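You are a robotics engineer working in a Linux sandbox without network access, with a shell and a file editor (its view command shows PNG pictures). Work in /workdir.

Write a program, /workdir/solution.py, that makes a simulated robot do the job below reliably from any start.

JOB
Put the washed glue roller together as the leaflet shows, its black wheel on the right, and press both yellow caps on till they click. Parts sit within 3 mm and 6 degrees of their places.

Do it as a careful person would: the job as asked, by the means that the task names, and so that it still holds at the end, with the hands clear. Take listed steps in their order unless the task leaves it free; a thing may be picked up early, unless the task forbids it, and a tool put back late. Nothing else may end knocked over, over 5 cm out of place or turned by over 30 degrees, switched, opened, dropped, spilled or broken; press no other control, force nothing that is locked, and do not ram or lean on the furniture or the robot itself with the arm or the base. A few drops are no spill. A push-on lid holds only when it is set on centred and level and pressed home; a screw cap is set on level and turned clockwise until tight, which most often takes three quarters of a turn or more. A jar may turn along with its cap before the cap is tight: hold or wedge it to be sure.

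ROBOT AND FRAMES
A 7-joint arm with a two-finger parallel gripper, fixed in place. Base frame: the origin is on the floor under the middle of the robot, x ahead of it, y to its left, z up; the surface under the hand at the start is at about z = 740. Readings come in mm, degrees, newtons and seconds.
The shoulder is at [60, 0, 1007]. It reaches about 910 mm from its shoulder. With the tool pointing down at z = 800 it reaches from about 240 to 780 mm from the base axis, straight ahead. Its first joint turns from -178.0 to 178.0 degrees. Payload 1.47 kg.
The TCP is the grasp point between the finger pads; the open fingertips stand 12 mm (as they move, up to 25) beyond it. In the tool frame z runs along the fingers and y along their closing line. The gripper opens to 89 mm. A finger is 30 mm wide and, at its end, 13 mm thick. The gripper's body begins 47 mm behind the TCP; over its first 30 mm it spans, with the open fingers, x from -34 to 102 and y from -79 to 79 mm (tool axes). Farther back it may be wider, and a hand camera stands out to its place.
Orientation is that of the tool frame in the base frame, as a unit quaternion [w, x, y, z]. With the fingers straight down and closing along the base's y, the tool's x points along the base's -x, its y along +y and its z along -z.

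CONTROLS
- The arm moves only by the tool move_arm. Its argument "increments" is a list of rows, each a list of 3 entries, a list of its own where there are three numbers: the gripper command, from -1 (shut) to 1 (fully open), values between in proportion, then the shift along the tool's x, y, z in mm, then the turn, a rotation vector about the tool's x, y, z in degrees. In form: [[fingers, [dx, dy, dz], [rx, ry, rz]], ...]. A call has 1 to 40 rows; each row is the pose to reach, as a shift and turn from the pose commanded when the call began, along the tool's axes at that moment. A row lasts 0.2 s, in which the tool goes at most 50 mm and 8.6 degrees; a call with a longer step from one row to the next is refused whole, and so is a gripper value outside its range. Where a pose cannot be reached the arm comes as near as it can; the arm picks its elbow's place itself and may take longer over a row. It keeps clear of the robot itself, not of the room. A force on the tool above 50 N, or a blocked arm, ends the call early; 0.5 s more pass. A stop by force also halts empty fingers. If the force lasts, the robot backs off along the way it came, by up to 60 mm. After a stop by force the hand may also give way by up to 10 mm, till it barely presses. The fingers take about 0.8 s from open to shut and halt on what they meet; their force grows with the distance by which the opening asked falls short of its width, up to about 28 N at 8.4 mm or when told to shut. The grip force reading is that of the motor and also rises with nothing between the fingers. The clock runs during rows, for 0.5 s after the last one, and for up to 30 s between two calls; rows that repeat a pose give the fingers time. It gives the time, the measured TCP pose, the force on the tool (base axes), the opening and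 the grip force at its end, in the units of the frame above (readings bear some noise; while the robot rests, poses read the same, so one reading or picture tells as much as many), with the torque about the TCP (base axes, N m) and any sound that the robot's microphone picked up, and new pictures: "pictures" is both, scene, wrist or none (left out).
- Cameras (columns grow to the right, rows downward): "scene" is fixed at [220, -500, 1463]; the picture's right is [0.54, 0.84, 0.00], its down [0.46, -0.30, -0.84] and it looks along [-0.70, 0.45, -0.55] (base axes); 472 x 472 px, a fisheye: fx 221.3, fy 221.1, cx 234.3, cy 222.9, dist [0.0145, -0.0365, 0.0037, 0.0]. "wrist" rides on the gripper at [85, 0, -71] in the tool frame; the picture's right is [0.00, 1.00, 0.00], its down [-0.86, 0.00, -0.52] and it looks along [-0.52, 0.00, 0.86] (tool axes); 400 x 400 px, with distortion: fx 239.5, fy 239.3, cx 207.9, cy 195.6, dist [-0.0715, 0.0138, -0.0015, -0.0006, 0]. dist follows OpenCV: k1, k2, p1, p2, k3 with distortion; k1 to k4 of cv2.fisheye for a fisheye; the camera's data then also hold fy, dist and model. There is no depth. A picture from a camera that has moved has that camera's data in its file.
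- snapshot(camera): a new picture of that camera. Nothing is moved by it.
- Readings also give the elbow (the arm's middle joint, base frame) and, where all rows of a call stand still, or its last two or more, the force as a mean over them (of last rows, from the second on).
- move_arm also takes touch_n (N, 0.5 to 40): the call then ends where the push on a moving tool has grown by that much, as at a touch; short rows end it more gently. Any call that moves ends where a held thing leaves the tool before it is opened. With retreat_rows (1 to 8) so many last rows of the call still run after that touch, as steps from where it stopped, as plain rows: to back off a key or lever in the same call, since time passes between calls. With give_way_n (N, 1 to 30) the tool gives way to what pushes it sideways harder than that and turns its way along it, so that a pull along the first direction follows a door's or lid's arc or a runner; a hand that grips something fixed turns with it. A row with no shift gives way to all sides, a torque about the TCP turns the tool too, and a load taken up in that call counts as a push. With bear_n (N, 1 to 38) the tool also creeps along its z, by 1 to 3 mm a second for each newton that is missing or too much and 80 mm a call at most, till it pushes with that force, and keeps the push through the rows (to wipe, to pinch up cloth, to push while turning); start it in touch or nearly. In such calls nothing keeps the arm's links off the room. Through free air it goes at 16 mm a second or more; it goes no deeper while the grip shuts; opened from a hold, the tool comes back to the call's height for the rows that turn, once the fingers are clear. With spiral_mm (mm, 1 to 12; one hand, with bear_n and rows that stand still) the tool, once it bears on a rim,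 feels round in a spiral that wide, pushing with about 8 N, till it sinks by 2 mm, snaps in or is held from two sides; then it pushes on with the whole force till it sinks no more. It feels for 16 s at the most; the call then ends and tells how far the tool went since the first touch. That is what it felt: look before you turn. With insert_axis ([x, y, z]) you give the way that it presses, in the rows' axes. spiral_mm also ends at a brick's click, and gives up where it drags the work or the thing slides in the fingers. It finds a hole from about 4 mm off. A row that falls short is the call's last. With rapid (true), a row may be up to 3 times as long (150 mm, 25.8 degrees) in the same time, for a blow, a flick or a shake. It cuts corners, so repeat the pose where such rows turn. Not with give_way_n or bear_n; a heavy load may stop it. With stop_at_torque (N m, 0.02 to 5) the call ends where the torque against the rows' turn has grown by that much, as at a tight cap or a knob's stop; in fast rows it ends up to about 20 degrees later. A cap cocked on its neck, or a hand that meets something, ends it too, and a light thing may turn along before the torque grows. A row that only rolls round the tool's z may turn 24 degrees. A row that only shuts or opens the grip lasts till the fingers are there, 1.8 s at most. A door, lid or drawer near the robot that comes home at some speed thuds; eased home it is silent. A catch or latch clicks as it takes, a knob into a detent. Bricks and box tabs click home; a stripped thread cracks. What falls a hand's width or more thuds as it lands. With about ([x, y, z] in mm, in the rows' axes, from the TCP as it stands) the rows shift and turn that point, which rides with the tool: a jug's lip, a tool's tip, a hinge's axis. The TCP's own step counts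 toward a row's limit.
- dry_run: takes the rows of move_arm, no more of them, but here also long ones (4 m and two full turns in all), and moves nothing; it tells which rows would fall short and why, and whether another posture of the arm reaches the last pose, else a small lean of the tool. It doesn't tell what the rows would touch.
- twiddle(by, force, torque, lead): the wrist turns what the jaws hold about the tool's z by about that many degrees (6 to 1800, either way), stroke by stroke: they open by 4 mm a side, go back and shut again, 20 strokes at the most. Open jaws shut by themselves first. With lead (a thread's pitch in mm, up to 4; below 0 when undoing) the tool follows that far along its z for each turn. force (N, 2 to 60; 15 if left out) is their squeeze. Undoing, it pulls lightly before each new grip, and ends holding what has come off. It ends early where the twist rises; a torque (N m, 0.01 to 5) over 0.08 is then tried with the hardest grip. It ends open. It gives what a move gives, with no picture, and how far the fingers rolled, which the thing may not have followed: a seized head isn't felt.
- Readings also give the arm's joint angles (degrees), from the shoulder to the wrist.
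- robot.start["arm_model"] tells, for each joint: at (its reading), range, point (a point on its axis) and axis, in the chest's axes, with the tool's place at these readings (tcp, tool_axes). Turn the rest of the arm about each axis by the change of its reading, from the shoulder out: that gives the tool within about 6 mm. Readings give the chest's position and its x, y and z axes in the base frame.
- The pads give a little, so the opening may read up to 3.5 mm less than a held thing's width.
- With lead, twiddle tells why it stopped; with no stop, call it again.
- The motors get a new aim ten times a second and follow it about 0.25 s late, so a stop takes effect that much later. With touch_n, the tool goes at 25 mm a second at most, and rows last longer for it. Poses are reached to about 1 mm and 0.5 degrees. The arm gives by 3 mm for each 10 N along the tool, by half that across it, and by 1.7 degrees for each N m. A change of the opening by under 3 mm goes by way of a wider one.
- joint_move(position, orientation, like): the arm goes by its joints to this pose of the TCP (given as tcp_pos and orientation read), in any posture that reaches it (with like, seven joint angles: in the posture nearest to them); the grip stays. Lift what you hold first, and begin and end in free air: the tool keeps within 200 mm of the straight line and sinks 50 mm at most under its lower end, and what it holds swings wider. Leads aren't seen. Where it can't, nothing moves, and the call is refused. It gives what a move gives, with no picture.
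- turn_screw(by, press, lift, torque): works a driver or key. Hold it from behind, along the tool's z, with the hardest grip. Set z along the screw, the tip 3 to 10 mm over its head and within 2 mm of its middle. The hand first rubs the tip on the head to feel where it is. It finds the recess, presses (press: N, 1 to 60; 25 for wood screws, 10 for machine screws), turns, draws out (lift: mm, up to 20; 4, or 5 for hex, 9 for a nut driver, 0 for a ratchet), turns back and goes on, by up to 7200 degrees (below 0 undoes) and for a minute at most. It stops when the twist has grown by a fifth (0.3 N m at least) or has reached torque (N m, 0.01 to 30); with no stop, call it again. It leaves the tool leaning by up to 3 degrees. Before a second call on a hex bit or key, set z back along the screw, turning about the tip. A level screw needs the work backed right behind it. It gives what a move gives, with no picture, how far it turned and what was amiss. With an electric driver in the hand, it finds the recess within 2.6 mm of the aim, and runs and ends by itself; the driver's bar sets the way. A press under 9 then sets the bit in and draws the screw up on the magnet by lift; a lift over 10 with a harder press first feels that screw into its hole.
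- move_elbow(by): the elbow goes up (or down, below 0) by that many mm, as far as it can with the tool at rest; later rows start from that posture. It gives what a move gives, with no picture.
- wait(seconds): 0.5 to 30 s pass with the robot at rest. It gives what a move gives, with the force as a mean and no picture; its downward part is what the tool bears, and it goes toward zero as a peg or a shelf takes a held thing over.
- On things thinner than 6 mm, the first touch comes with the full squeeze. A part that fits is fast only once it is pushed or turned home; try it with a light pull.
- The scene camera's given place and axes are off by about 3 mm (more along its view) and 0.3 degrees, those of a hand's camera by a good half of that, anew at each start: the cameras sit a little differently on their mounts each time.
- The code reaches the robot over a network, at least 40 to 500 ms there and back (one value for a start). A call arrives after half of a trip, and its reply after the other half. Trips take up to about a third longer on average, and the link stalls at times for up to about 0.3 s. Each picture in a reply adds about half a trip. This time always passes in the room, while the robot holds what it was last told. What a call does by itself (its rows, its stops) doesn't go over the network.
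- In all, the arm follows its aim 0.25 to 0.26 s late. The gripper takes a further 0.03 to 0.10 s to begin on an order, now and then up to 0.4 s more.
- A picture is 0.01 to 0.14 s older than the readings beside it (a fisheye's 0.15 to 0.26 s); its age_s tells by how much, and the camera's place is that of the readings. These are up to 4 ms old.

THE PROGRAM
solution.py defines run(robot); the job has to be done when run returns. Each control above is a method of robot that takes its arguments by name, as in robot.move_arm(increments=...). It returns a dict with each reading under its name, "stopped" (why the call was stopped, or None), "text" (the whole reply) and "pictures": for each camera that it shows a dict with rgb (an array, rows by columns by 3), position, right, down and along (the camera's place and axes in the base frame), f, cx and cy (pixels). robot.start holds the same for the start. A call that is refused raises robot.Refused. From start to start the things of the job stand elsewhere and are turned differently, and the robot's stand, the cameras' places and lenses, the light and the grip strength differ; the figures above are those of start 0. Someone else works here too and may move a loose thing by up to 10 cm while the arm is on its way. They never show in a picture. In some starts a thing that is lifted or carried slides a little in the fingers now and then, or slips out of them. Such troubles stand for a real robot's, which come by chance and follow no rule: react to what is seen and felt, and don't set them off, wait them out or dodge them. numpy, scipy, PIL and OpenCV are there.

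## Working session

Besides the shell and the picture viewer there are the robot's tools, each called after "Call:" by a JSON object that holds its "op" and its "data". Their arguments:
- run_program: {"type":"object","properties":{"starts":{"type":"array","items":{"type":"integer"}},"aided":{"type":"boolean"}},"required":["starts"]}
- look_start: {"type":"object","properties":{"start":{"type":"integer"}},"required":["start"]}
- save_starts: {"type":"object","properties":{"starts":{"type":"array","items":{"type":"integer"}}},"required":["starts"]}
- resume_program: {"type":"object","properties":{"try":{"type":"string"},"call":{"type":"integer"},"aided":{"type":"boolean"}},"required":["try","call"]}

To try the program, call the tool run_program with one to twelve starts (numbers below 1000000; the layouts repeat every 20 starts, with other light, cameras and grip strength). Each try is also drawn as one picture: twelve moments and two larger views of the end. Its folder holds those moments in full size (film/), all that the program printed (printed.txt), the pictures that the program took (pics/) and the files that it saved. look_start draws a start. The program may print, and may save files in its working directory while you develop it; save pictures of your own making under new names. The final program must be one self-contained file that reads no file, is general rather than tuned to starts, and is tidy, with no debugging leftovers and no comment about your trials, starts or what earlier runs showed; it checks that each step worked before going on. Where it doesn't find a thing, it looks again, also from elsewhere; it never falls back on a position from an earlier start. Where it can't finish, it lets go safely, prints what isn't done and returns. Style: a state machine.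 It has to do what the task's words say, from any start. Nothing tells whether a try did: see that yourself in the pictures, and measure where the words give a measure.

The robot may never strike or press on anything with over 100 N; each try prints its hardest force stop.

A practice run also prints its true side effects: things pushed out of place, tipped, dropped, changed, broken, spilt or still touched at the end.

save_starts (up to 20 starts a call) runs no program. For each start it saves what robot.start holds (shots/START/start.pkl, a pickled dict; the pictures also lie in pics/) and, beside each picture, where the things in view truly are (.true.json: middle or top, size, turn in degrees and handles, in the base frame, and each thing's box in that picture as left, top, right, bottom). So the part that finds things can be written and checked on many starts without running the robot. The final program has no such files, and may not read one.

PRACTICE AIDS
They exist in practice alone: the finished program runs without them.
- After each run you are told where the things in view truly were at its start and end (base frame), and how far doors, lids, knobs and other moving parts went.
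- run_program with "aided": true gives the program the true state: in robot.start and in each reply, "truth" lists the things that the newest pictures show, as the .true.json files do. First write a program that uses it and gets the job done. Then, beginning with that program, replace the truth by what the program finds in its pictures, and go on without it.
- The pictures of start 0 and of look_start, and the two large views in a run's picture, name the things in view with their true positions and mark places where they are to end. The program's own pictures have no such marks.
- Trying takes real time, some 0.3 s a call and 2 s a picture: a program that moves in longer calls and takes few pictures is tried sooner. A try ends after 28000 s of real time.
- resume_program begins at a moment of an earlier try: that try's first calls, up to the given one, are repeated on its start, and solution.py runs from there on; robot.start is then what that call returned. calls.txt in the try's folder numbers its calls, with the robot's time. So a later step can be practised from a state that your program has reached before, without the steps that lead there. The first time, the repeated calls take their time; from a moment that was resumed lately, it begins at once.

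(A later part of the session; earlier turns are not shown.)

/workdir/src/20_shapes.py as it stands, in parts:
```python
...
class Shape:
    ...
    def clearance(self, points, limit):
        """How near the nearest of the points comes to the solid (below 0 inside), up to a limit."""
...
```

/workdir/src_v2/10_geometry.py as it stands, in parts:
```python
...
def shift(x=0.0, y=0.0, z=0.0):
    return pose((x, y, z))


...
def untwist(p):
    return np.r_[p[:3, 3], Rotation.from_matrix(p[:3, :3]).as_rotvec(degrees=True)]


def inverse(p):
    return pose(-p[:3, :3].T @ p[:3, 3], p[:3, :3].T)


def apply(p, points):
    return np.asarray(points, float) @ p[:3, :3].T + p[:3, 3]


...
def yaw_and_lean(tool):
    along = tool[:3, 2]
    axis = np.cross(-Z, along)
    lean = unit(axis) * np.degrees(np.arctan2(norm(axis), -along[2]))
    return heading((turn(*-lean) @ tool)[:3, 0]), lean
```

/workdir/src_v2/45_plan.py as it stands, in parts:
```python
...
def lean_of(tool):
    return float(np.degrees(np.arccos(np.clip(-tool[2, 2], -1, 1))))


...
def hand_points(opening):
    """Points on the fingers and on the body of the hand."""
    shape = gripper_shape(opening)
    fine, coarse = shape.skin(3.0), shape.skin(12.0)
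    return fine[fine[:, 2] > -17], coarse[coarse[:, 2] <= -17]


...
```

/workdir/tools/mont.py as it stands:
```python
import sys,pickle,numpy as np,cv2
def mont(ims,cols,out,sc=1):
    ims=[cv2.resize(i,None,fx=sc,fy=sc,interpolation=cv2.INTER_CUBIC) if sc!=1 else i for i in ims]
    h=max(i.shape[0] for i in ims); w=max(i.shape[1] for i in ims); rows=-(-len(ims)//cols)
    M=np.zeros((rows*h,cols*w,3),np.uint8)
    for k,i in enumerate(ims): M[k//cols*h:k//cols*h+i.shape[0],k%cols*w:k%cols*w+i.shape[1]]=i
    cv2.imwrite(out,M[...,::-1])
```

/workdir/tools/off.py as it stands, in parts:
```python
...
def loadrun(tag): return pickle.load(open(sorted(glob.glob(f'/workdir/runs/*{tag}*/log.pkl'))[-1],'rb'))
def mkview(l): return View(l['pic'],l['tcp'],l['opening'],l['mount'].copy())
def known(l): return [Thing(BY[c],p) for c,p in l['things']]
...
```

```bash
cd /workdir && ls; ls tools; for f in mk.sh ev.sh lg.sh off.py sv.py ed.py; do echo "--- $f"; cat tools/$f; done; cat tools/dev.py 2>/dev/null || find . -name "dev*.py" | head
```

```text
out
pics
runs
shots
solution.py
src
src_v1
src_v2
start0
tools
base.py
col0.py
dev.py
drop.py
ed.py
edge0.py
ev.sh
ex1.py
ex10.py
ex2.py
ex3.py
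ex4.py
ex5.py
ex6.py
ex7.py
ex8.py
ex9.py
exlib.py
fitframe.py
fitframe2.py
fitparts.py
lg.sh
micro.py
mk.sh
mont.py
none.py
off.py
ortho0.py
show.py
stats.py
sv.py
t1.py
t10.py
t11.py
t12.py
t13.py
t14.py
t15.py
t16.py
t17.py
t18.py
t19.py
t2.py
t20.py
t3.py
t4.py
t5.py
t6.py
t7.py
t8.py
t9.py
tab.py
vis0.py
--- mk.sh
#!/bin/bash
# mk.sh none | mk.sh drop "(0,1,2)" share
cd /workdir; (cat src/[1-8]*.py tools/dev.py; echo "DROP_STEPS=${2:-()}; DROP_SHARE=${3:-1}"; cat tools/$1.py) > solution.py; python3 -c "import solution"
--- ev.sh
#!/bin/bash
# ev.sh RUNTAG : events only
for d in /workdir/runs/*$1; do echo "# $(basename $d) $(grep '^== ' $d/log.txt | tail -1 | cut -d']' -f2)"; awk '/^== /{st=$0; sub(/ t=.*/,"",st); sub(/== /,"",st)} /^!!/{print " !! " st ": " substr($0,5); on=1} /^== hunt/{on=1} /^== check/{on=0} /DROP/{print} on&&/inspect|search|plan w/{print}' $d/log.txt | sed -e 's/  */ /g' -e 's/\[ /[/g' -e 's/ \]/]/g' -e 's/Trouble//' -e 's/\.0\([],]\)/\1/g' | cut -c1-150; done
--- lg.sh
#!/bin/bash
# lg.sh RUNTAG FROM_REGEX [nlines] [occurrence]
f=$(ls -d /workdir/runs/*$1 | tail -1)/log.txt
awk -v pat="$2" -v occ="${4:-1}" '$0~pat{c++} c>=occ{print}' $f | grep -v "look #" | grep -v "asked=\[0. 0. 0.\] went.*F=.*w=[0-9.]* *$" | sed -e 's/; the command.*//' -e 's/stopped in row [0-9]*: //' -e 's/it sank and bears.*/SANK/' -e "s/'//g" -e 's/  */ /g' -e 's/\[ /[/g' -e 's/ \]/]/g' | cut -c1-170 | head -${3:-40}
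--- off.py
# offline loader: exec src + dev
import glob,sys,pickle,time
sys.path.insert(0,'/workdir/tools')
for f in sorted(glob.glob('/workdir/src/[1-8]*.py')): exec(compile(open(f).read(),f,'exec'))
np.set_printoptions(precision=2,suppress=True,linewidth=170)
from mont import mont
SHAPES={'roller frame':(FRAME,shift(0,14,-53)),'glue trough':(TROUGH,shift()),'glue wiper':(WIPER,shift()),'brass roller':(BRASS,shift(x=-9)),'rubber roller':(RUBBER,shift()),'feed shelf':(SHELF,shift()),'bearing cap':(CAP,shift())}
def load(tag):
    L=pickle.load(open(glob.glob(f'/workdir/runs/*{tag}/log.pkl')[-1],'rb')); m=np.zeros(6)
    return [View(l['pic'],l['tcp'],l['opening'],m) for l in L],L
def alltruth(L):
    out={}
    for l in L:
        for t in l.get('truth') or []:
            k=[k for k in out if k[0]==t['name'] and norm(np.array(k[1])-t['centre'])<5]
            if not k: out[(t['name'],tuple(t['centre']))]=t
    return list(out.values())
def truths(tr,name):
    return [Thing(SHAPES[name][0],shift(*t['centre'])@turn(z=t['yaw'])@SHAPES[name][1]) for t in tr if t['name']==name]
def draw(v,things,sc=2,others=(),col=(0,255,0)):
    im=cv2.resize(v.data['rgb'],None,fx=sc,fy=sc,interpolation=cv2.INTER_CUBIC)
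    for t in things:
        _,px,_,_=v.edges_of(t,[o for o in (*things,*others) if o is not t])
        for p in np.round((px+.5)*sc-.5).astype(int): im[p[1],p[0]]=col
    return im[:int(355*sc)]
BY={s.colour:s for s in (FRAME,RACK,LEAFLET,TROUGH,WIPER,CAP,SHELF,BRASS,RUBBER)}
def loadrun(tag): return pickle.load(open(sorted(glob.glob(f'/workdir/runs/*{tag}*/log.pkl'))[-1],'rb'))
def mkview(l): return View(l['pic'],l['tcp'],l['opening'],l['mount'].copy())
def known(l): return [Thing(BY[c],p) for c,p in l['things']]
def bigdraw(v,things,sc,others=(),col=(255,0,0)):
    im=cv2.resize(v.data['rgb'],None,fx=sc,fy=sc,interpolation=cv2.INTER_CUBIC)
    for t in things:
        _,px,_,_=v.edges_of(t,[o for o in (*things,*others) if o is not t])
        for p in np.round((px+.5)*sc-.5).astype(int): cv2.circle(im,(int(p[0]),int(p[1])),int(sc>=3),col,-1)
    return im[:int(355*sc)]
--- sv.py
# sv.py RUNTAG "[ids]" cols scale [nofit]
exec(open('/workdir/tools/off.py').read())
import os
d=sorted(glob.glob(f'/workdir/runs/*{sys.argv[1]}*'))[-1]
L=pickle.load(open(d+'/log.pkl','rb'))
BY={s.colour:s for s in (FRAME,RACK,LEAFLET,TROUGH,WIPER,CAP,SHELF,BRASS,RUBBER)}
ids=eval(sys.argv[2]); sc=float(sys.argv[4]) if len(sys.argv)>4 else 1.5; ims=[]
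for i in ids:
    l=L[i]; v=View(l['pic'],l['tcp'],l['opening'],l['mount']); last={}
    for c,p,j in l['fits']: last[c]=Thing(BY[c],p); v.jitter=j
    im=bigdraw(v,[] if len(sys.argv)>5 else list(last.values()),sc,col=(0,255,0)).copy(); cv2.putText(im,str(i),(3,14),0,.5,(255,255,0)); ims.append(im)
mont(ims,int(sys.argv[3]),'/workdir/out/a.png',1)
--- ed.py
class F:
    def __init__(s,p): s.p='/workdir/'+p; s.s=open(s.p).read()
    def rep(s,a,b):
        assert a in s.s,a
        s.s=s.s.replace(a,b); s.save(); return s
    def save(s): open(s.p,'w').write(s.s)
    def method(s,name,new,ind='    '):
        import re
        a=s.s.index(f'\n{ind}def {name}(')+1
        m=re.search(r'\n\n+(?=%s\S)'%(' {0,4}' if ind else ''),s.s[a:]); b=a+m.start() if m else len(s.s.rstrip('\n'))
        s.s=s.s[:a]+new.strip('\n')+s.s[b:]; s.save(); return s


# ---- development helpers
import pickle,time,sys
np.set_printoptions(precision=2,suppress=True,linewidth=170)
LOG=[]; INSEARCH=False; OUT=None; JOB=None
def say(*a):
    global OUT
    OUT=OUT or open('log.txt','w'); print(*a,file=OUT,flush=True)
SHAPES={'roller frame':(FRAME,shift(0,14,-53)),'glue trough':(TROUGH,shift()),'glue wiper':(WIPER,shift()),'brass roller':(BRASS,shift(x=-9)),'rubber roller':(RUBBER,shift()),'feed shelf':(SHELF,shift()),'bearing cap':(CAP,shift())}
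def truths(tr,name):
    return [Thing(SHAPES[name][0],shift(*t['centre'])@turn(z=t['yaw'])@SHAPES[name][1]) for t in tr if t['name']==name]
def _look(self,load=None):
    r=self.robot.snapshot(camera='wrist'); v=View(r['pictures']['wrist'],self.tool[:3,3],self.opening,self.mount,load); v.id=len(LOG)
    LOG.append(dict(pic=v.data,tcp=self.tool[:3,3].copy(),opening=self.opening,mount=self.mount.copy(),t=self.reading['t'],truth=r.get('truth'),fits=[],hold=JOB and JOB.hold,
        things=[(t.shape.colour,t.pose) for t in JOB.things()] if JOB and JOB.frame else []))
    say(f'  look #{v.id}'); return v
Arm.look=_look
_follow=Arm.follow
def _f(self,start,poses,**o):
    t0=self.tool; s=_follow(self,start,poses,**o); r=self.reading
    if o or s or len(poses)==3 and np.allclose(start,poses[-1]) or 'heard' in r:
        say(f"   mv t={r['t']} {({k:v for k,v in o.items() if k!='insert_axis'})} asked={(poses[-1]-start)[:3,3].round(1)} went={(self.tool-t0)[:3,3].round(1)} F={r['wrist_force']} w={r['gripper_width']}"+(f" lift={JOB.lift():.1f}" if JOB and JOB.hold is not None else ''),r.get('heard',''),(s or '')[:90].replace('the force on the tool changed by as much as was asked','TOUCH'))
    return s
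Arm.follow=_f
_refit=refit
def refit(thing,views,others,slack=None,quiet=False,**k):
    c=_refit(thing,views,others,slack,**k)
    if not quiet and not INSEARCH:
        say(f"    fit {c.shape.colour} {[v.id for v in views]} moved={np.r_[c.position-thing.position,untwist(inverse(thing.pose)@c.pose)[3:]].round(1)} sup={c.support:.2f}/{c.seen} cr={c.credit:.2f} cl={c.clarity:.2f}")
        for v in views: LOG[v.id]['fits'].append((c.shape.colour,c.pose,v.jitter.copy()))
    return c
def desc(c): return f"{c.position.round(1)} up={c.pose[2,:3].round(2)} sup={c.support:.2f} cr={c.credit:.2f} cl={c.clarity:.2f}" if c else 'None'
def _ws(f):
    def g(shape,views,*a,**k):
        global INSEARCH
        t0=time.process_time(); INSEARCH=True; c=f(shape,views,*a,**k); INSEARCH=False
        say(f"    {f.__name__} {shape.colour} -> "+desc(c),f'{time.process_time()-t0:.0f}s')
        if c:
            for v in views: LOG[v.id]['fits'].append((c.shape.colour,c.pose,v.jitter.copy()))
        return c
    return g
search=_ws(search); search_askew=_ws(search_askew)
NAME={'grey':'glue trough','blue':'glue wiper','brass':'brass roller','black':'rubber roller','yellow':'bearing cap','beech':'feed shelf'}
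_insp=Assembly.inspect
def _i(self,guess,others):
    global INSEARCH
    INSEARCH=True; c=_insp(self,guess,others); INSEARCH=False
    for l in LOG[-2:]: l['fits'].append((c.shape.colour,c.pose,np.zeros(6)))
    tr=[t for l in LOG[-2:] for t in l['truth'] or [] if t['name']==NAME[c.shape.colour]]
    t=min(tr,key=lambda t:norm(c.position-t['centre']),default=None)
    say(f"    inspect #{len(LOG)-1} {desc(c)} TRUE",t and (t['centre'],t['tilt'])); return c
Assembly.inspect=_i
_misfit=misfit
def misfit(shape,at,goal):
    m=_misfit(shape,at,goal); say(f'    misfit {m[0]:.1f} mm {m[1]:.1f} deg',(at-goal)[:3,3].round(1)); return m
_in_hand=Assembly.in_hand
def _ih(self,view,others):
    global INSEARCH
    h=self.plan.hold; INSEARCH=True; r=_in_hand(self,view,others); INSEARCH=False
    say(f'    hand #{view.id}','SLID'*(h is not self.plan.hold),untwist(inverse(h)@self.hold).round(1),f'sup={r.support:.2f} cl={r.clarity:.2f}'); LOG[view.id]['fits'].append((r.shape.colour,r.pose,view.jitter.copy()))
    return r
Assembly.in_hand=_ih
def _wrap(name):
    f=getattr(Assembly,name)
    def g(self):
        say(f"== {name} [{self.step.name}] t={self.arm.reading['t']} cpu={time.process_time():.0f}")
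        try: r=f(self)
        except Exception as e: say('!! ',repr(e)); raise
        if name=='choose_grasp' and self.step in self.loose:
            p=self.plan; say(f"    plan w={p.width}+{p.spare} lean={lean_of(p.tool):.0f}/{lean_of(p.goal@inverse(p.hold)):.0f} drop={p.drop} cost={p.cost:.1f} staging={self.staging} at={p.tool[:3,3].round()} goalup={p.goal[2,:3].round(1)}")
        if name=='calibrate': say('    mount',self.arm.mount,untwist(self.frame.pose),self.frame.support)
        return r
    setattr(Assembly,name,g)
for _n in 'survey calibrate take_stock locate choose_grasp pick set_down carry insert press check recover give_up withdraw put_aside find_frame hunt'.split():
    if hasattr(Assembly,_n): _wrap(_n)
def save(): pickle.dump(LOG,open('log.pkl','wb'))
def run(robot):
    global JOB
    JOB=Assembly(robot)
    try: JOB.run()
    finally: save()
```

```bash
cd /workdir && cat tools/drop.py; cat tools/t20.py; tools/ev.sh 020_start32 | head -80; du -sh runs; df -h . | tail -1
```

```text
# ---- practice only: let parts fall during the carry, to exercise the recovery
import zlib
DROPS=set(DROP_STEPS); ARMED=[None]
_carry=Assembly.carry
def _c(self):
    k=STEPS.index(self.step)
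    if k in DROPS:
        DROPS.discard(k); rng=np.random.default_rng(zlib.crc32(self.frame.pose.tobytes())+k)
        goal=shift(z=max(self.step.gates[0]+12,TABLE+HEADROOM-10-bottom_of(self.step.shape,self.plan.goal)))@self.plan.goal@inverse(self.hold)
        stops=route(self.arm.tool,goal,self.arm.opening,self.things(),apply(self.hold,self.step.shape.shell))
        rows=[]; a=self.arm.tool
        for b in stops: rows+=way(a,b,40.,self.arm.reading['joint angles'][6]); a=b
        j=int(rng.integers(0,max(1,int(len(rows)*DROP_SHARE)))); say(f'  DROP at row {j}/{len(rows)}',rows[j][:3,3].round())
        start=self.arm.tool
        if j: self.arm.follow(start,rows[:j]); start=rows[j-1]
        self.arm.grip=(self.arm.opening+12)/44.5-1; self.arm.follow(start,rows[j:j+2]); self.arm.open_to(0); self.check_hold()
    return _carry(self)
Assembly.carry=_c
exec(open('/workdir/tools/off.py').read())
ims=[]
for tag,ids in (('020_start22',[216,217,218,219,220,299,300,301,302,303]),('020_start28',[90,91,92,96,97,121,122,123,124,125])):
    L=loadrun(tag)
    for i in ids:
        l=L[i]; v=mkview(l); p=[p for c,p,j in l['fits'] if c=='yellow'][-1]
        c=v.project(p[:3,3]); s=int(60*240/norm(p[:3,3]-v.camera[:3,3]))
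        im=cv2.resize(cv2.getRectSubPix(l['pic']['rgb'],(s,s),tuple(map(float,c))),(220,220),interpolation=cv2.INTER_CUBIC)
        t=min([t for t in l['truth'] if t['name']=='bearing cap'],key=lambda t:norm(p[:3,3]-t['centre']))
        cv2.putText(im,f"{i} t{t['tilt']} y{t['yaw']:.0f}/{heading(p[:3,1]):.0f}",(3,14),0,.45,(0,0,255)); ims.append(im)
mont(ims,5,'/workdir/out/a.png',1)
# 020_start32  t=1402.7 cpu=677
 !! survey [trough]: ('the frame is not to be seen')
 search red -> [444.8 89.1 740.2] up=[-0. -0. 1.] sup=0.90 cr=0.87 cl=0.51 6s
 search white -> [581.5 -46.9 740.1] up=[-0. -0.5 0.87] sup=0.79 cr=0.57 cl=0.59 2s
 search oak -> [422. -137.5 740.] up=[0. -0. 1.] sup=0.85 cr=0.71 cl=0.50 4s
 search yellow -> [687. 287.7 749.9] up=[-0. 0. 1.] sup=0.87 cr=0.80 cl=0.54 1s
 search yellow -> [500.1 240. 749.8] up=[-0. -0. 1.] sup=0.87 cr=0.70 cl=0.53 1s
 search beech -> [478.9 368.8 744.8] up=[-0. 0. 1.] sup=0.97 cr=0.94 cl=0.65 2s
 search grey -> [331.5 373.3 754.] up=[0. 0. 1.] sup=0.88 cr=0.80 cl=0.47 2s
 inspect #17 [332.4 373.8 754.1] up=[-0. 0. 1.] sup=0.98 cr=0.82 cl=0.52 TRUE ([332, 374, 754], 0)
 plan w=56+20 lean=12/12 drop=0 cost=1.3 staging=False at=[334. 372. 778.] goalup=[0. 0. 1.]
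 DROP at row 6/27 [369. 327. 913.]
 inspect #22 [367.4 309.6 754.] up=[0. 0. -1.] sup=0.11 cr=0.08 cl=0.07 TRUE ([365, 342, 754], 0)
 search grey -> [364.4 341.9 754.1] up=[0. -0. 1.] sup=0.99 cr=0.85 cl=0.55 8s
 inspect #24 [364.4 341.3 754.2] up=[-0. 0. 1.] sup=0.99 cr=0.86 cl=0.55 TRUE ([365, 342, 754], 0)
 plan w=56+20 lean=12/12 drop=0 cost=1.3 staging=False at=[365. 340. 778.] goalup=[0. 0. 1.]
 DROP at row 5/12 [500. -41. 925.]
 search blue -> [536. -39.4 749.5] up=[0. 1. -0.] sup=0.70 cr=0.68 cl=0.39 87s
 inspect #44 [536.1 -39.5 748.3] up=[0.09 0.99 -0.14] sup=0.88 cr=0.85 cl=0.54 TRUE ([536, -39, 747], 99)
 plan w=32+9 lean=37/45 drop=0 cost=16.8 staging=True at=[541. -38. 774.] goalup=[0. 1. 0.]
 inspect #50 [552.3 -309.9 741.6] up=[0. 1. 0.] sup=0.95 cr=0.92 cl=0.65 TRUE ([552, -309, 741], 90)
 plan w=32+20 lean=6/6 drop=0 cost=0.2 staging=True at=[552. -299. 766.] goalup=[0. 1. 0.]
 inspect #56 [528.6 -323. 741.8] up=[0. 1. -0.] sup=1.00 cr=0.97 cl=0.65 TRUE ([528, -323, 741], 90)
 plan w=32+20 lean=6/6 drop=0 cost=0.2 staging=True at=[519. -318. 767.] goalup=[0. 1. 0.]
 inspect #62 [531.2 -321.1 741.6] up=[0. 1. -0.] sup=0.89 cr=0.86 cl=0.59 TRUE ([531, -321, 741], 90)
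 plan w=32+20 lean=12/12 drop=0 cost=0.8 staging=True at=[529. -320. 767.] goalup=[0. 1. 0.]
 inspect #68 [530.5 -325.3 741.6] up=[-0. 1. -0.] sup=0.98 cr=0.94 cl=0.66 TRUE ([530, -326, 741], 90)
 plan w=32+20 lean=12/12 drop=0 cost=4.8 staging=True at=[528. -324. 767.] goalup=[0. 1. 0.]
 inspect #74 [530.8 -320.8 741.7] up=[0. 1. 0.] sup=0.93 cr=0.90 cl=0.61 TRUE ([531, -320, 741], 90)
 plan w=32+20 lean=12/12 drop=0 cost=4.8 staging=True at=[519. -314. 768.] goalup=[0. 1. 0.]
 inspect #80 [529.6 -324.3 741.6] up=[0. 1. -0.] sup=0.98 cr=0.94 cl=0.65 TRUE ([530, -324, 741], 90)
 plan w=32+20 lean=6/6 drop=0 cost=8.2 staging=True at=[520. -319. 766.] goalup=[0. 1. 0.]
 inspect #86 [530.6 -320.8 741.7] up=[-0. 1. 0.] sup=0.97 cr=0.94 cl=0.64 TRUE ([530, -321, 741], 90)
 plan w=32+20 lean=18/18 drop=0 cost=10.6 staging=True at=[527. -319. 768.] goalup=[0. 1. 0.]
 inspect #92 [530.5 -322.5 741.8] up=[0. 1. 0.] sup=0.96 cr=0.93 cl=0.62 TRUE ([530, -323, 741], 90)
 plan w=32+20 lean=12/12 drop=0 cost=12.8 staging=True at=[519. -316. 768.] goalup=[0. 1. 0.]
 inspect #98 [527.3 -319.9 741.8] up=[0. 1. -0.] sup=0.97 cr=0.94 cl=0.64 TRUE ([527, -319, 741], 90)
 plan w=32+20 lean=53/37 drop=0 cost=23.8 staging=False at=[512. -311. 767.] goalup=[0. 0. 1.]
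 !! insert [wiper]: ('it slipped out of the fingers')
 inspect #107 [447.9 114.6 767.6] up=[0.28 -0.32 0.91] sup=0.42 cr=0.05 cl=0.12 TRUE ([458, 107, 814], 2)
 search blue -> [427.7 103.2 776.8] up=[-0. -0. 1.] sup=0.42 cr=0.29 cl=0.21 61s
 inspect #109 [441.8 107.7 787.1] up=[0.2 -0.09 0.98] sup=0.53 cr=0.35 cl=0.30 TRUE ([458, 107, 814], 2)
 search blue -> [434.1 105.5 776.8] up=[0. -0. 1.] sup=0.49 cr=0.40 cl=0.23 74s
 inspect #114 [442.9 107.8 788.4] up=[0.13 -0.09 0.99] sup=0.55 cr=0.42 cl=0.32 TRUE ([458, 107, 814], 2)
 search_askew blue -> [458.3 106.9 814.3] up=[-0.01 -0.03 1.] sup=0.96 cr=0.89 cl=0.64 116s
 inspect #116 [457.9 106.8 814.2] up=[-0.01 -0.03 1.] sup=0.95 cr=0.87 cl=0.66 TRUE ([458, 107, 814], 2)
 DROP at row 1/11 [343. -175. 912.]
 search brass -> [342.8 -138.9 777.9] up=[-0. -0. 1.] sup=0.88 cr=0.61 cl=0.44 11s
 inspect #127 [343.1 -138.9 777.9] up=[-0. 0. 1.] sup=0.86 cr=0.71 cl=0.41 TRUE ([343, -148, 778], 9)
 plan w=39.8+20 lean=0/10 drop=21 cost=4.1 staging=False at=[343. -104. 794.] goalup=[0. 0.2 1.]
 DROP at row 4/11 [460. -90. 904.]
 search black -> [489.3 -35. 760.3] up=[0. -0. 1.] sup=0.72 cr=0.57 cl=0.37 23s
 inspect #143 [489.7 -34.4 762.2] up=[0.06 0. 1.] sup=0.90 cr=0.70 cl=0.48 TRUE ([490, -34, 763], 81)
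 plan w=23.8+9 lean=12/15 drop=0 cost=3.9 staging=False at=[515. -55. 780.] goalup=[-0. -0. 1.]
 !! insert [rubber roller]: ('it did not go in')
 DROP at row 9/18 [596. 148. 1037.]
 search yellow -> [499.5 248.2 749.6] up=[-1. 0. 0.] sup=0.91 cr=0.66 cl=0.59 3s
 inspect #162 [499.1 248.1 749.9] up=[0. -0. 1.] sup=0.86 cr=0.79 cl=0.51 TRUE ([499, 248, 750], 0)
 !! choose_grasp [right cap]: ('the hand has no room to grip it')
 inspect #164 [498.5 247. 749.9] up=[0. -0. 1.] sup=0.90 cr=0.83 cl=0.53 TRUE ([499, 248, 750], 0)
 !! choose_grasp [right cap]: ('the hand has no room to grip it')
 inspect #166 [499.5 247.3 749.8] up=[0. -0. 1.] sup=0.85 cr=0.78 cl=0.51 TRUE ([499, 248, 750], 0)
 !! choose_grasp [right cap]: ('the hand has no room to grip it')
 inspect #168 [499.7 247.4 749.9] up=[0. -0. 1.] sup=0.90 cr=0.80 cl=0.54 TRUE ([499, 248, 750], 0)
 !! choose_grasp [right cap]: ('the hand has no room to grip it')
 inspect #170 [499.1 247. 749.8] up=[0. -0. 1.] sup=0.94 cr=0.82 cl=0.53 TRUE ([499, 248, 750], 0)
 !! choose_grasp [right cap]: ('the hand has no room to grip it')
 inspect #172 [498.5 247.8 749.8] up=[0. -0. 1.] sup=0.91 cr=0.79 cl=0.53 TRUE ([499, 248, 750], 0)
 !! choose_grasp [right cap]: ('the hand has no room to grip it')
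 inspect #174 [498.5 247.6 749.8] up=[0. -0. 1.] sup=0.91 cr=0.82 cl=0.53 TRUE ([499, 248, 750], 0)
 !! choose_grasp [right cap]: ('the hand has no room to grip it')
 inspect #176 [500. 247.4 749.9] up=[0. -0. 1.] sup=0.87 cr=0.74 cl=0.51 TRUE ([499, 248, 750], 0)
 !! choose_grasp [right cap]: ('the hand has no room to grip it')
 inspect #178 [499.2 247.3 750.] up=[-1. -0. 0.01] sup=0.81 cr=0.71 cl=0.46 TRUE ([499, 248, 750], 0)
 !! choose_grasp [right cap]: ('the hand has no room to grip it')
2.0G	runs
/dev/vda        252G  3.5G   78G   5% /
```

```bash
cd /workdir && tools/ev.sh 020_start28 | awk '/inspect #90|inspect #91/{on=1} on' | cut -c1-140 | head -70
```

```text
 inspect #91 [316.6 513.9 749.3] up=[-1. 0. -0.] sup=0.83 cr=0.70 cl=0.50 TRUE ([316, 514, 750], 0)
 plan w=20+20 lean=0/0 drop=0 cost=19.1 staging=True at=[317. 514. 770.] goalup=[-1. 0. 0.]
 !! pick [right cap]: ('it is not where it was')
 inspect #95 [310.4 498. 759.9] up=[-1. 0.06 -0.] sup=0.15 cr=0.01 cl=0.05 TRUE ([381, 480, 750], 0)
 search yellow -> [380.2 480.1 749.5] up=[-1. -0. -0.] sup=0.92 cr=0.75 cl=0.57 4s
 inspect #97 [380.6 479.4 749.1] up=[0. -0. 1.] sup=0.90 cr=0.76 cl=0.56 TRUE ([381, 480, 750], 0)
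 plan w=28+20 lean=24/24 drop=0 cost=8.4 staging=False at=[378. 478. 777.] goalup=[-0. 0. 1.]
 !! pick [right cap]: ('the hand met something on its way')
 inspect #101 [380.1 479.4 749.1] up=[0. -0. 1.] sup=0.89 cr=0.78 cl=0.54 TRUE ([381, 480, 750], 0)
 plan w=28+20 lean=24/24 drop=0 cost=12.6 staging=False at=[377. 478. 777.] goalup=[-0. 0. 1.]
 !! pick [right cap]: ('the hand met something on its way')
 inspect #105 [380.6 479.7 749.1] up=[0. -0. 1.] sup=0.91 cr=0.79 cl=0.55 TRUE ([381, 480, 750], 0)
 plan w=28+20 lean=24/24 drop=0 cost=16.4 staging=False at=[378. 479. 777.] goalup=[-0. 0. 1.]
 DROP at row 6/12 [192. 585. 908.]
 search yellow -> [237.9 649.2 749.6] up=[-1. -0. -0.] sup=0.89 cr=0.80 cl=0.58 3s
 inspect #122 [237.4 649.7 749.6] up=[1. -0. 0.01] sup=0.83 cr=0.81 cl=0.54 TRUE ([237, 649, 750], 90)
 plan w=20+20 lean=0/0 drop=0 cost=19.0 staging=True at=[237. 650. 771.] goalup=[1. 0. 0.]
 inspect #128 [59.8 511.2 749.4] up=[-1. -0. -0.] sup=0.84 cr=0.75 cl=0.49 TRUE ([60, 511, 750], 90)
 plan w=20+20 lean=0/0 drop=0 cost=19.0 staging=True at=[60. 511. 770.] goalup=[-1. 0. 0.]
 inspect #134 [60.8 512.5 749.5] up=[-1. -0. -0.] sup=0.79 cr=0.72 cl=0.46 TRUE ([61, 512, 750], 90)
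 plan w=28+20 lean=0/0 drop=0 cost=17.0 staging=True at=[61. 513. 770.] goalup=[-1. 0. 0.]
 inspect #140 [61.6 510.7 749.6] up=[-1. 0. -0.] sup=0.79 cr=0.75 cl=0.47 TRUE ([61, 511, 750], 90)
 plan w=20+20 lean=0/0 drop=0 cost=19.0 staging=True at=[62. 511. 771.] goalup=[-1. 0. 0.]
 inspect #146 [58.4 514.7 749.6] up=[-1. 0. -0.] sup=0.81 cr=0.72 cl=0.47 TRUE ([58, 515, 750], 90)
 plan w=28+20 lean=24/24 drop=0 cost=20.2 staging=True at=[58. 519. 774.] goalup=[-1. 0. 0.]
 inspect #152 [61.5 511.1 749.5] up=[-1. 0. -0.] sup=0.80 cr=0.71 cl=0.48 TRUE ([61, 511, 750], 90)
 plan w=28+20 lean=0/0 drop=0 cost=21.0 staging=True at=[61. 511. 770.] goalup=[-1. 0. 0.]
 inspect #158 [62.4 511.8 749.6] up=[-1. 0. -0.] sup=0.79 cr=0.71 cl=0.46 TRUE ([62, 512, 750], 90)
 plan w=20+20 lean=18/18 drop=0 cost=21.8 staging=True at=[66. 512. 777.] goalup=[-1. 0. 0.]
 inspect #164 [58.8 511.6 749.6] up=[-1. 0. -0.] sup=0.79 cr=0.73 cl=0.48 TRUE ([58, 512, 750], 90)
 plan w=20+20 lean=18/18 drop=0 cost=21.8 staging=True at=[56. 512. 777.] goalup=[-1. 0. 0.]
 inspect #170 [59.9 513.3 748.2] up=[-1. 0. -0.06] sup=0.80 cr=0.73 cl=0.47 TRUE ([60, 513, 750], 90)
 plan w=20+20 lean=24/24 drop=0 cost=22.1 staging=True at=[55. 512. 773.] goalup=[-1. 0. 0.]
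 inspect #176 [56.8 513.3 749.6] up=[-1. 0. -0.] sup=0.78 cr=0.71 cl=0.45 TRUE ([58, 514, 750], 90)
 plan w=20+20 lean=0/0 drop=0 cost=23.0 staging=True at=[57. 513. 771.] goalup=[-1. 0. 0.]
 inspect #182 [60.3 512.7 749.5] up=[-1. 0. -0.] sup=0.77 cr=0.71 cl=0.46 TRUE ([60, 512, 750], 90)
 plan w=20+20 lean=6/6 drop=0 cost=23.2 staging=True at=[62. 513. 772.] goalup=[-1. 0. 0.]
 inspect #188 [57.5 513.5 749.5] up=[-1. 0. -0.] sup=0.80 cr=0.71 cl=0.47 TRUE ([58, 513, 750], 90)
 plan w=28+20 lean=24/24 drop=0 cost=24.9 staging=True at=[58. 509. 774.] goalup=[-1. 0. 0.]
 inspect #194 [550.9 79.3 749.6] up=[-1. 0. 0.] sup=0.89 cr=0.78 cl=0.60 TRUE ([551, 79, 750], 90)
 plan w=28+20 lean=0/0 drop=0 cost=17.1 staging=True at=[551. 79. 770.] goalup=[-1. 0. 0.]
 inspect #200 [552.9 81.2 749.6] up=[-1. 0. 0.] sup=0.91 cr=0.82 cl=0.61 TRUE ([553, 82, 750], 90)
 plan w=20+20 lean=0/0 drop=0 cost=19.1 staging=True at=[553. 81. 771.] goalup=[-1. 0. 0.]
 inspect #206 [552.8 80.7 749.6] up=[-1. -0. 0.] sup=0.84 cr=0.69 cl=0.60 TRUE ([553, 80, 750], 90)
 plan w=20+20 lean=0/0 drop=0 cost=19.1 staging=True at=[553. 81. 771.] goalup=[-1. 0. 0.]
 inspect #212 [553.1 74.5 749.5] up=[-1. -0. 0.] sup=0.89 cr=0.78 cl=0.60 TRUE ([553, 75, 750], 90)
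 plan w=28+20 lean=18/18 drop=0 cost=19.9 staging=True at=[556. 75. 777.] goalup=[-1. 0. 0.]
 inspect #218 [553.6 77.9 749.6] up=[-1. 0. -0.] sup=0.90 cr=0.76 cl=0.62 TRUE ([553, 78, 750], 90)
 plan w=28+20 lean=6/6 drop=0 cost=21.3 staging=True at=[552. 78. 772.] goalup=[-1. 0. 0.]
 inspect #224 [553.7 81.1 749.5] up=[-1. 0. 0.] sup=0.87 cr=0.72 cl=0.61 TRUE ([553, 81, 750], 90)
 plan w=20+20 lean=24/24 drop=0 cost=22.2 staging=True at=[554. 86. 774.] goalup=[-1. 0. 0.]
 inspect #230 [549.1 77.1 749.5] up=[-1. 0. 0.] sup=0.89 cr=0.82 cl=0.59 TRUE ([549, 77, 750], 90)
 plan w=20+20 lean=18/18 drop=0 cost=20.9 staging=True at=[549. 73. 774.] goalup=[-1. 0. 0.]
 inspect #236 [552.2 78.1 749.6] up=[-1. 0. 0.] sup=0.90 cr=0.76 cl=0.60 TRUE ([552, 78, 750], 90)
 plan w=20+20 lean=24/24 drop=0 cost=22.2 staging=True at=[552. 74. 775.] goalup=[-1. 0. 0.]
 inspect #242 [552.9 83.8 749.5] up=[-1. -0. 0.] sup=0.89 cr=0.79 cl=0.60 TRUE ([553, 84, 750], 90)
 plan w=20+20 lean=18/18 drop=0 cost=21.9 staging=True at=[553. 87. 777.] goalup=[-1. 0. 0.]
 inspect #248 [554.9 79.7 749.4] up=[-1. 0. -0.] sup=0.90 cr=0.79 cl=0.60 TRUE ([555, 80, 750], 90)
 plan w=20+20 lean=0/0 drop=0 cost=23.1 staging=True at=[555. 80. 770.] goalup=[-1. 0. 0.]
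 inspect #254 [552.8 78.4 749.5] up=[-1. 0. 0.] sup=0.88 cr=0.76 cl=0.62 TRUE ([553, 78, 750], 90)
 plan w=20+20 lean=0/0 drop=0 cost=23.6 staging=True at=[553. 78. 768.] goalup=[-1. 0. 0.]
 inspect #260 [553.2 82.1 749.5] up=[-1. 0. -0.] sup=0.92 cr=0.81 cl=0.61 TRUE ([553, 82, 750], 90)
 plan w=28+20 lean=18/18 drop=0 cost=23.9 staging=True at=[556. 82. 777.] goalup=[-1. 0. 0.]
 inspect #266 [554. 80.9 749.5] up=[-1. 0. -0.] sup=0.82 cr=0.74 cl=0.59 TRUE ([554, 81, 750], 90)
 plan w=28+20 lean=6/6 drop=0 cost=25.3 staging=True at=[553. 81. 772.] goalup=[-1. 0. 0.]
 inspect #272 [551.5 80.9 749.6] up=[-1. 0. 0.] sup=0.89 cr=0.74 cl=0.60 TRUE ([551, 81, 750], 90)
 plan w=20+20 lean=24/24 drop=0 cost=26.2 staging=True at=[552. 86. 775.] goalup=[-1. 0. 0.]
 inspect #278 [553.6 78.3 749.6] up=[-1. -0. -0.] sup=0.83 cr=0.76 cl=0.58 TRUE ([554, 78, 750], 90)
 plan w=20+20 lean=18/18 drop=0 cost=25.9 staging=True at=[554. 75. 777.] goalup=[-1. 0. 0.]
 inspect #284 [551.5 78.7 749.4] up=[-1. 0. 0.] sup=0.89 cr=0.80 cl=0.61 TRUE ([551, 80, 750], 90)
```

```bash
cd /workdir && export OMP_NUM_THREADS=1 OPENBLAS_NUM_THREADS=1 && tools/lg.sh 020_start28 "inspect #97" 22; python3 tools/sv.py 020_start28 "[96,97,98,99,102,103]" 3 1.2
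```

```text
 inspect #97 [380.6 479.4 749.1] up=[0. -0. 1.] sup=0.90 cr=0.76 cl=0.56 TRUE ([381.0, 480.0, 750.0], 0)
== choose_grasp [right cap] t=836.2 cpu=277
 misfit 150.7 mm 58.7 deg [36.7 106.8 -99.8]
 plan w=28+20 lean=24/24 drop=0 cost=8.4 staging=False at=[378. 478. 777.] goalup=[-0. 0. 1.]
== pick [right cap] t=836.2 cpu=278
 fit yellow [98] moved=[-0.1 0.4 -0.1 0. 0. 0.5] sup=0.93/69 cr=0.77 cl=0.67
 fit yellow [98] moved=[-0.3 -0.1 -1.3 -0. 2. 0.3] sup=1.00/69 cr=0.85 cl=0.77
 mv t=853.1 {touch_n: 5} asked=[20.1 7. -45.6] went=[21.8 7.4 -45.1] F=[-0.4, 0.0, 1.2] w=48.2 
 fit yellow [99] moved=[-0.4 0.6 0.1 -0. -0. -0.9] sup=0.92/83 cr=0.69 cl=0.52
 fit yellow [99] moved=[-0.6 -0.2 -0.2 -0. 4.2 -0.] sup=1.00/71 cr=0.84 cl=0.55
 mv t=855.8 {touch_n: 5} asked=[6.6 3.1 -20.1] went=[3.4 1. -8.8] F=[-0.1, 0.5, 0.8] w=48.2 TOUCH
!! Trouble(the hand met something on its way)
== recover [right cap] t=855.8 cpu=279
 mv t=862.0 {give_way_n: 3, touch_n: 20} asked=[0. 0. 102.1] went=[-0.2 -0.2 101.8] F=[0.3, 0.0, 0.1] w=48.2 
== locate [right cap] t=862.0 cpu=279
 inspect #101 [380.1 479.4 749.1] up=[0. -0. 1.] sup=0.89 cr=0.78 cl=0.54 TRUE ([381.0, 480.0, 750.0], 0)
== choose_grasp [right cap] t=878.5 cpu=281
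 misfit 150.6 mm 58.7 deg [36.2 106.8 -99.8]
 plan w=28+20 lean=24/24 drop=0 cost=12.6 staging=False at=[377. 478. 777.] goalup=[-0. 0. 1.]
== pick [right cap] t=878.5 cpu=283
 fit yellow [102] moved=[0.8 0.4 -0.1 -0. 0. -0.] sup=0.96/69 cr=0.74 cl=0.67
 fit yellow [102] moved=[-0.3 -0.1 -1.5 0.1 2.1 0.] sup=1.00/69 cr=0.86 cl=0.78
```

View /workdir/out/a.png

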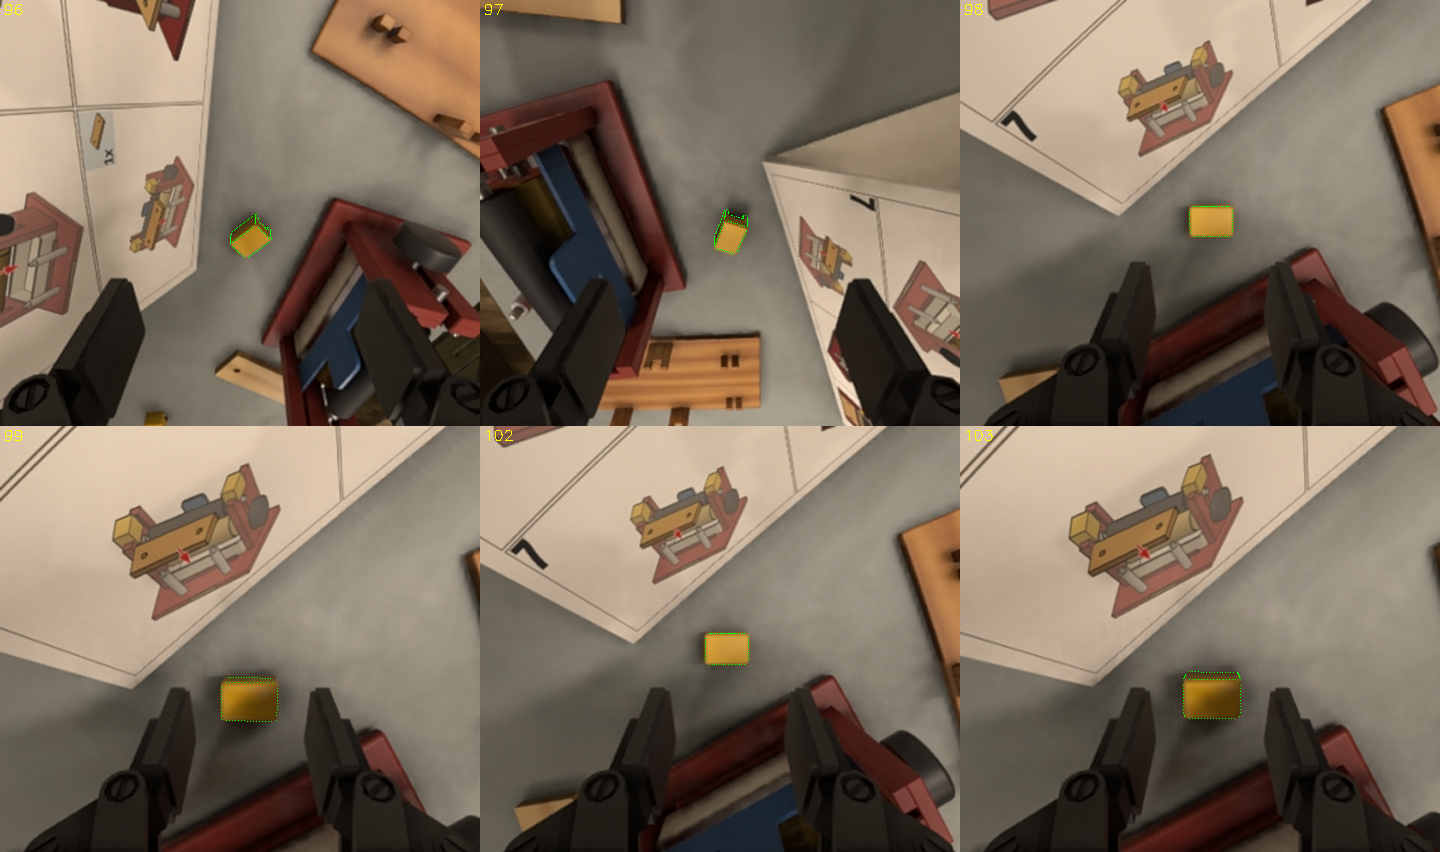

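```bash
cd /workdir && export OMP_NUM_THREADS=1 OPENBLAS_NUM_THREADS=1 && cat > tools/t21.py <<'E'
exec(open('/workdir/tools/off.py').read())
L=loadrun('020_start28')
for i,went in ((99,(3.4,1,-8.8)),):
    l=L[i]; v=mkview(l); tool=shift(*went)@v.tool
    print(untwist(tool), lean_of(tool), yaw_and_lean(tool))
    for t in known(l):
        pts=np.vstack(hand_points(48)); rel=inverse(t.pose)@tool
        cs=np.array([t.shape.clearance(apply(rel,p[None]),40) for p in pts[::3]])
        if cs.min()<40: print(t.shape.colour,cs.min(),pts[::3][cs.argmin()],apply(rel,pts[::3][cs.argmin()]))
E
python3 tools/t21.py; tools/lg.sh 020_start28 "inspect #101" 22 | grep -A1 "TOUCH"; tools/lg.sh 020_start28 "inspect #105" 22 | grep "mv";  tools/ev.sh 020_start28 | grep -B2 -A1 "set_down" | head -20; grep -n "met something" runs/020_start28/log.txt | head -5
```

```text
[ 373.98  477.21  788.13 -168.51  -33.06  -35.95] 24.074142309142257 (22.198425148321718, array([  9.05, -22.31,   0.  ]))
red 1.9796755135684856 [-18.    59.   -53.04] [64.32 38.76 89.36]
white 22.99911917248106 [ 15.   -37.    22.93] [-180.63  -23.     25.11]
yellow 10.616554934259074 [-12.    24.    22.93] [ -8.44 -23.59  13.27]
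grey 35.821356429143904 [-18.    47.   -23.57] [60.26 55.22 36.43]
blue 10.63733287984536 [-43.   23.2 -87.6] [14.59  1.02 36.64]
brass 16.3528699630744 [-37.  58. -55.] [54.14 23.71 27.39]
black 12.051924373578979 [-43.   58.  -87.6] [44.43  7.63 22.71]
 mv t=897.9 {touch_n: 5} asked=[8.1 2.1 -19.5] went=[4.3 0.1 -10.5] F=[0.5, 1.5, 0.8] w=48.4 TOUCH
!! Trouble(the hand met something on its way)
 mv t=938.6 {touch_n: 5} asked=[18.8 8.3 -43.9] went=[19. 9. -43.3] F=[0.2, -0.2, -0.5] w=48.3 
 mv t=941.6 {touch_n: 5} asked=[7.3 3.1 -21.3] went=[6.7 3.5 -20.3] F=[-0.8, -0.9, -1.0] w=48.3 
 mv t=946.6 {give_way_n: 3, touch_n: 20} asked=[0. 0. 45.] went=[-0.7 -0.2 43.9] F=[0.5, -0.1, -0.6] w=28.2 lift=-56.9 
 mv t=956.7 {touch_n: 8} asked=[-1.2 1.6 -15.7] went=[0. 1.7 -15.9] F=[-0.1, 0.3, 0.0] w=28.2 lift=11.0 
 mv t=959.3 {touch_n: 8} asked=[-1.1 -0.9 0.1] went=[-3.8 -1.3 -0.2] F=[0.3, -0.3, -0.4] w=28.2 lift=10.9 
 inspect #464 [550.6 79.2 749.6] up=[-1. 0. 0.] sup=0.88 cr=0.76 cl=0.58 TRUE ([550, 80, 750], 90)
 plan w=28+20 lean=30/30 drop=0 cost=36.4 staging=True at=[546. 79. 775.] goalup=[-1. 0. 0.]
 !! set_down [left cap]: ('the hand met something on its way')
 !! set_down [left cap]: ('the hand met something on its way')
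 !! set_down [left cap]: ('the hand met something on its way')
 !! set_down [left cap]: ('the hand met something on its way')
 !! set_down [left cap]: ('the hand met something on its way')
 !! set_down [left cap]: ('the hand met something on its way')
 !! set_down [left cap]: ('the hand met something on its way')
 !! set_down [left cap]: ('the hand met something on its way')
 !! set_down [left cap]: ('the hand met something on its way')
 !! put_aside [left cap]: ('there is no room to put it down')
409:!!  Trouble('the hand met something on its way')
430:!!  Trouble('the hand met something on its way')
2186:!!  Trouble('the hand met something on its way')
2193:!!  Trouble('the hand met something on its way')
2200:!!  Trouble('the hand met something on its way')
```

```bash
cd /workdir && export OMP_NUM_THREADS=1 OPENBLAS_NUM_THREADS=1 && sed -n 2172,2194p runs/020_start28/log.txt | cut -c1-200; grep -n "hand #" runs/020_start28/log.txt | tail -2; python3 tools/sv.py 020_start28 "[463,464,466,467]" 4 1.0
```

```text
    fit yellow [465] moved=[ 0.1 -0.   1.  -0.2  1.3 -0.3] sup=0.93/80 cr=0.79 cl=0.76
   mv t=4254.8 {'touch_n': 5} asked=[ 24.1  -0.4 -42.4] went=[ 24.9  -0.5 -44. ] F=[-0.4, 0.2, -0.1] w=48.1  
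  look #466
    fit yellow [466] moved=[ 0.9 -0.   0.1  0.1  0.   0. ] sup=0.95/116 cr=0.80 cl=0.62
    fit yellow [466] moved=[ 0.  -0.1 -0.2  0.1  1.   0.7] sup=0.95/114 cr=0.82 cl=0.61
   mv t=4258.0 {'touch_n': 5} asked=[ 11.1   0.6 -16.8] went=[ 11.6   1.8 -15.7] F=[0.0, 0.5, 0.6] w=48.1  
   mv t=4259.9 {} asked=[0. 0. 0.] went=[-0.1 -0.1  0. ] F=[0.7, -0.2, -0.2] w=28.1  
   mv t=4263.0 {'give_way_n': 3, 'touch_n': 20} asked=[ 0. -0. 45.] went=[-1.4  0.  46.6] F=[0.1, -0.2, -0.1] w=28.1 lift=47.7  
  look #467
    hand #467  [ 0.8 -0.   0.4 -0.1  0.3  0. ] sup=0.81 cl=0.42
== set_down [left cap] t=4263.0 cpu=836
  look #468
    hand #468 SLID [-10.1   0.   -2.8   0.3  -9.3  -0.2] sup=0.94 cl=0.62
   mv t=4273.0 {'touch_n': 4} asked=[ -3.9   2.6 -27.9] went=[ -4.    1.4 -23.4] F=[0.9, -1.2, 0.5] w=28.1 lift=14.3  stopped in row 7: TOUCH; the commanded pos
!!  Trouble('the hand met something on its way')
== recover [left cap] t=4273.0 cpu=836
   mv t=4279.7 {'give_way_n': 3, 'touch_n': 20} asked=[  0.   -0.  112.5] went=[  0.3   0.2 111.6] F=[0.6, -0.7, 0.1] w=28.1 lift=125.9  
== set_down [left cap] t=4279.7 cpu=836
  look #469
    hand #469  [-1.3 -0.  -0.1 -0.  -0.1  0. ] sup=1.00 cl=0.66
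   mv t=4285.6 {'touch_n': 4} asked=[ -0.6  -0.8 -15.1] went=[-0.3 -1.  -9.5] F=[0.4, 0.2, 0.4] w=28.1 lift=15.6  stopped in row 5: TOUCH; the commanded pos
!!  Trouble('the hand met something on its way')
== recover [left cap] t=4285.6 cpu=837
2233:    hand #475  [-1.4 -0.  -0.1 -0.1 -0.   0.1] sup=1.00 cl=0.65
2240:    hand #476  [-1.4 -0.  -0.2 -0.1  0.   0. ] sup=0.99 cl=0.64
```

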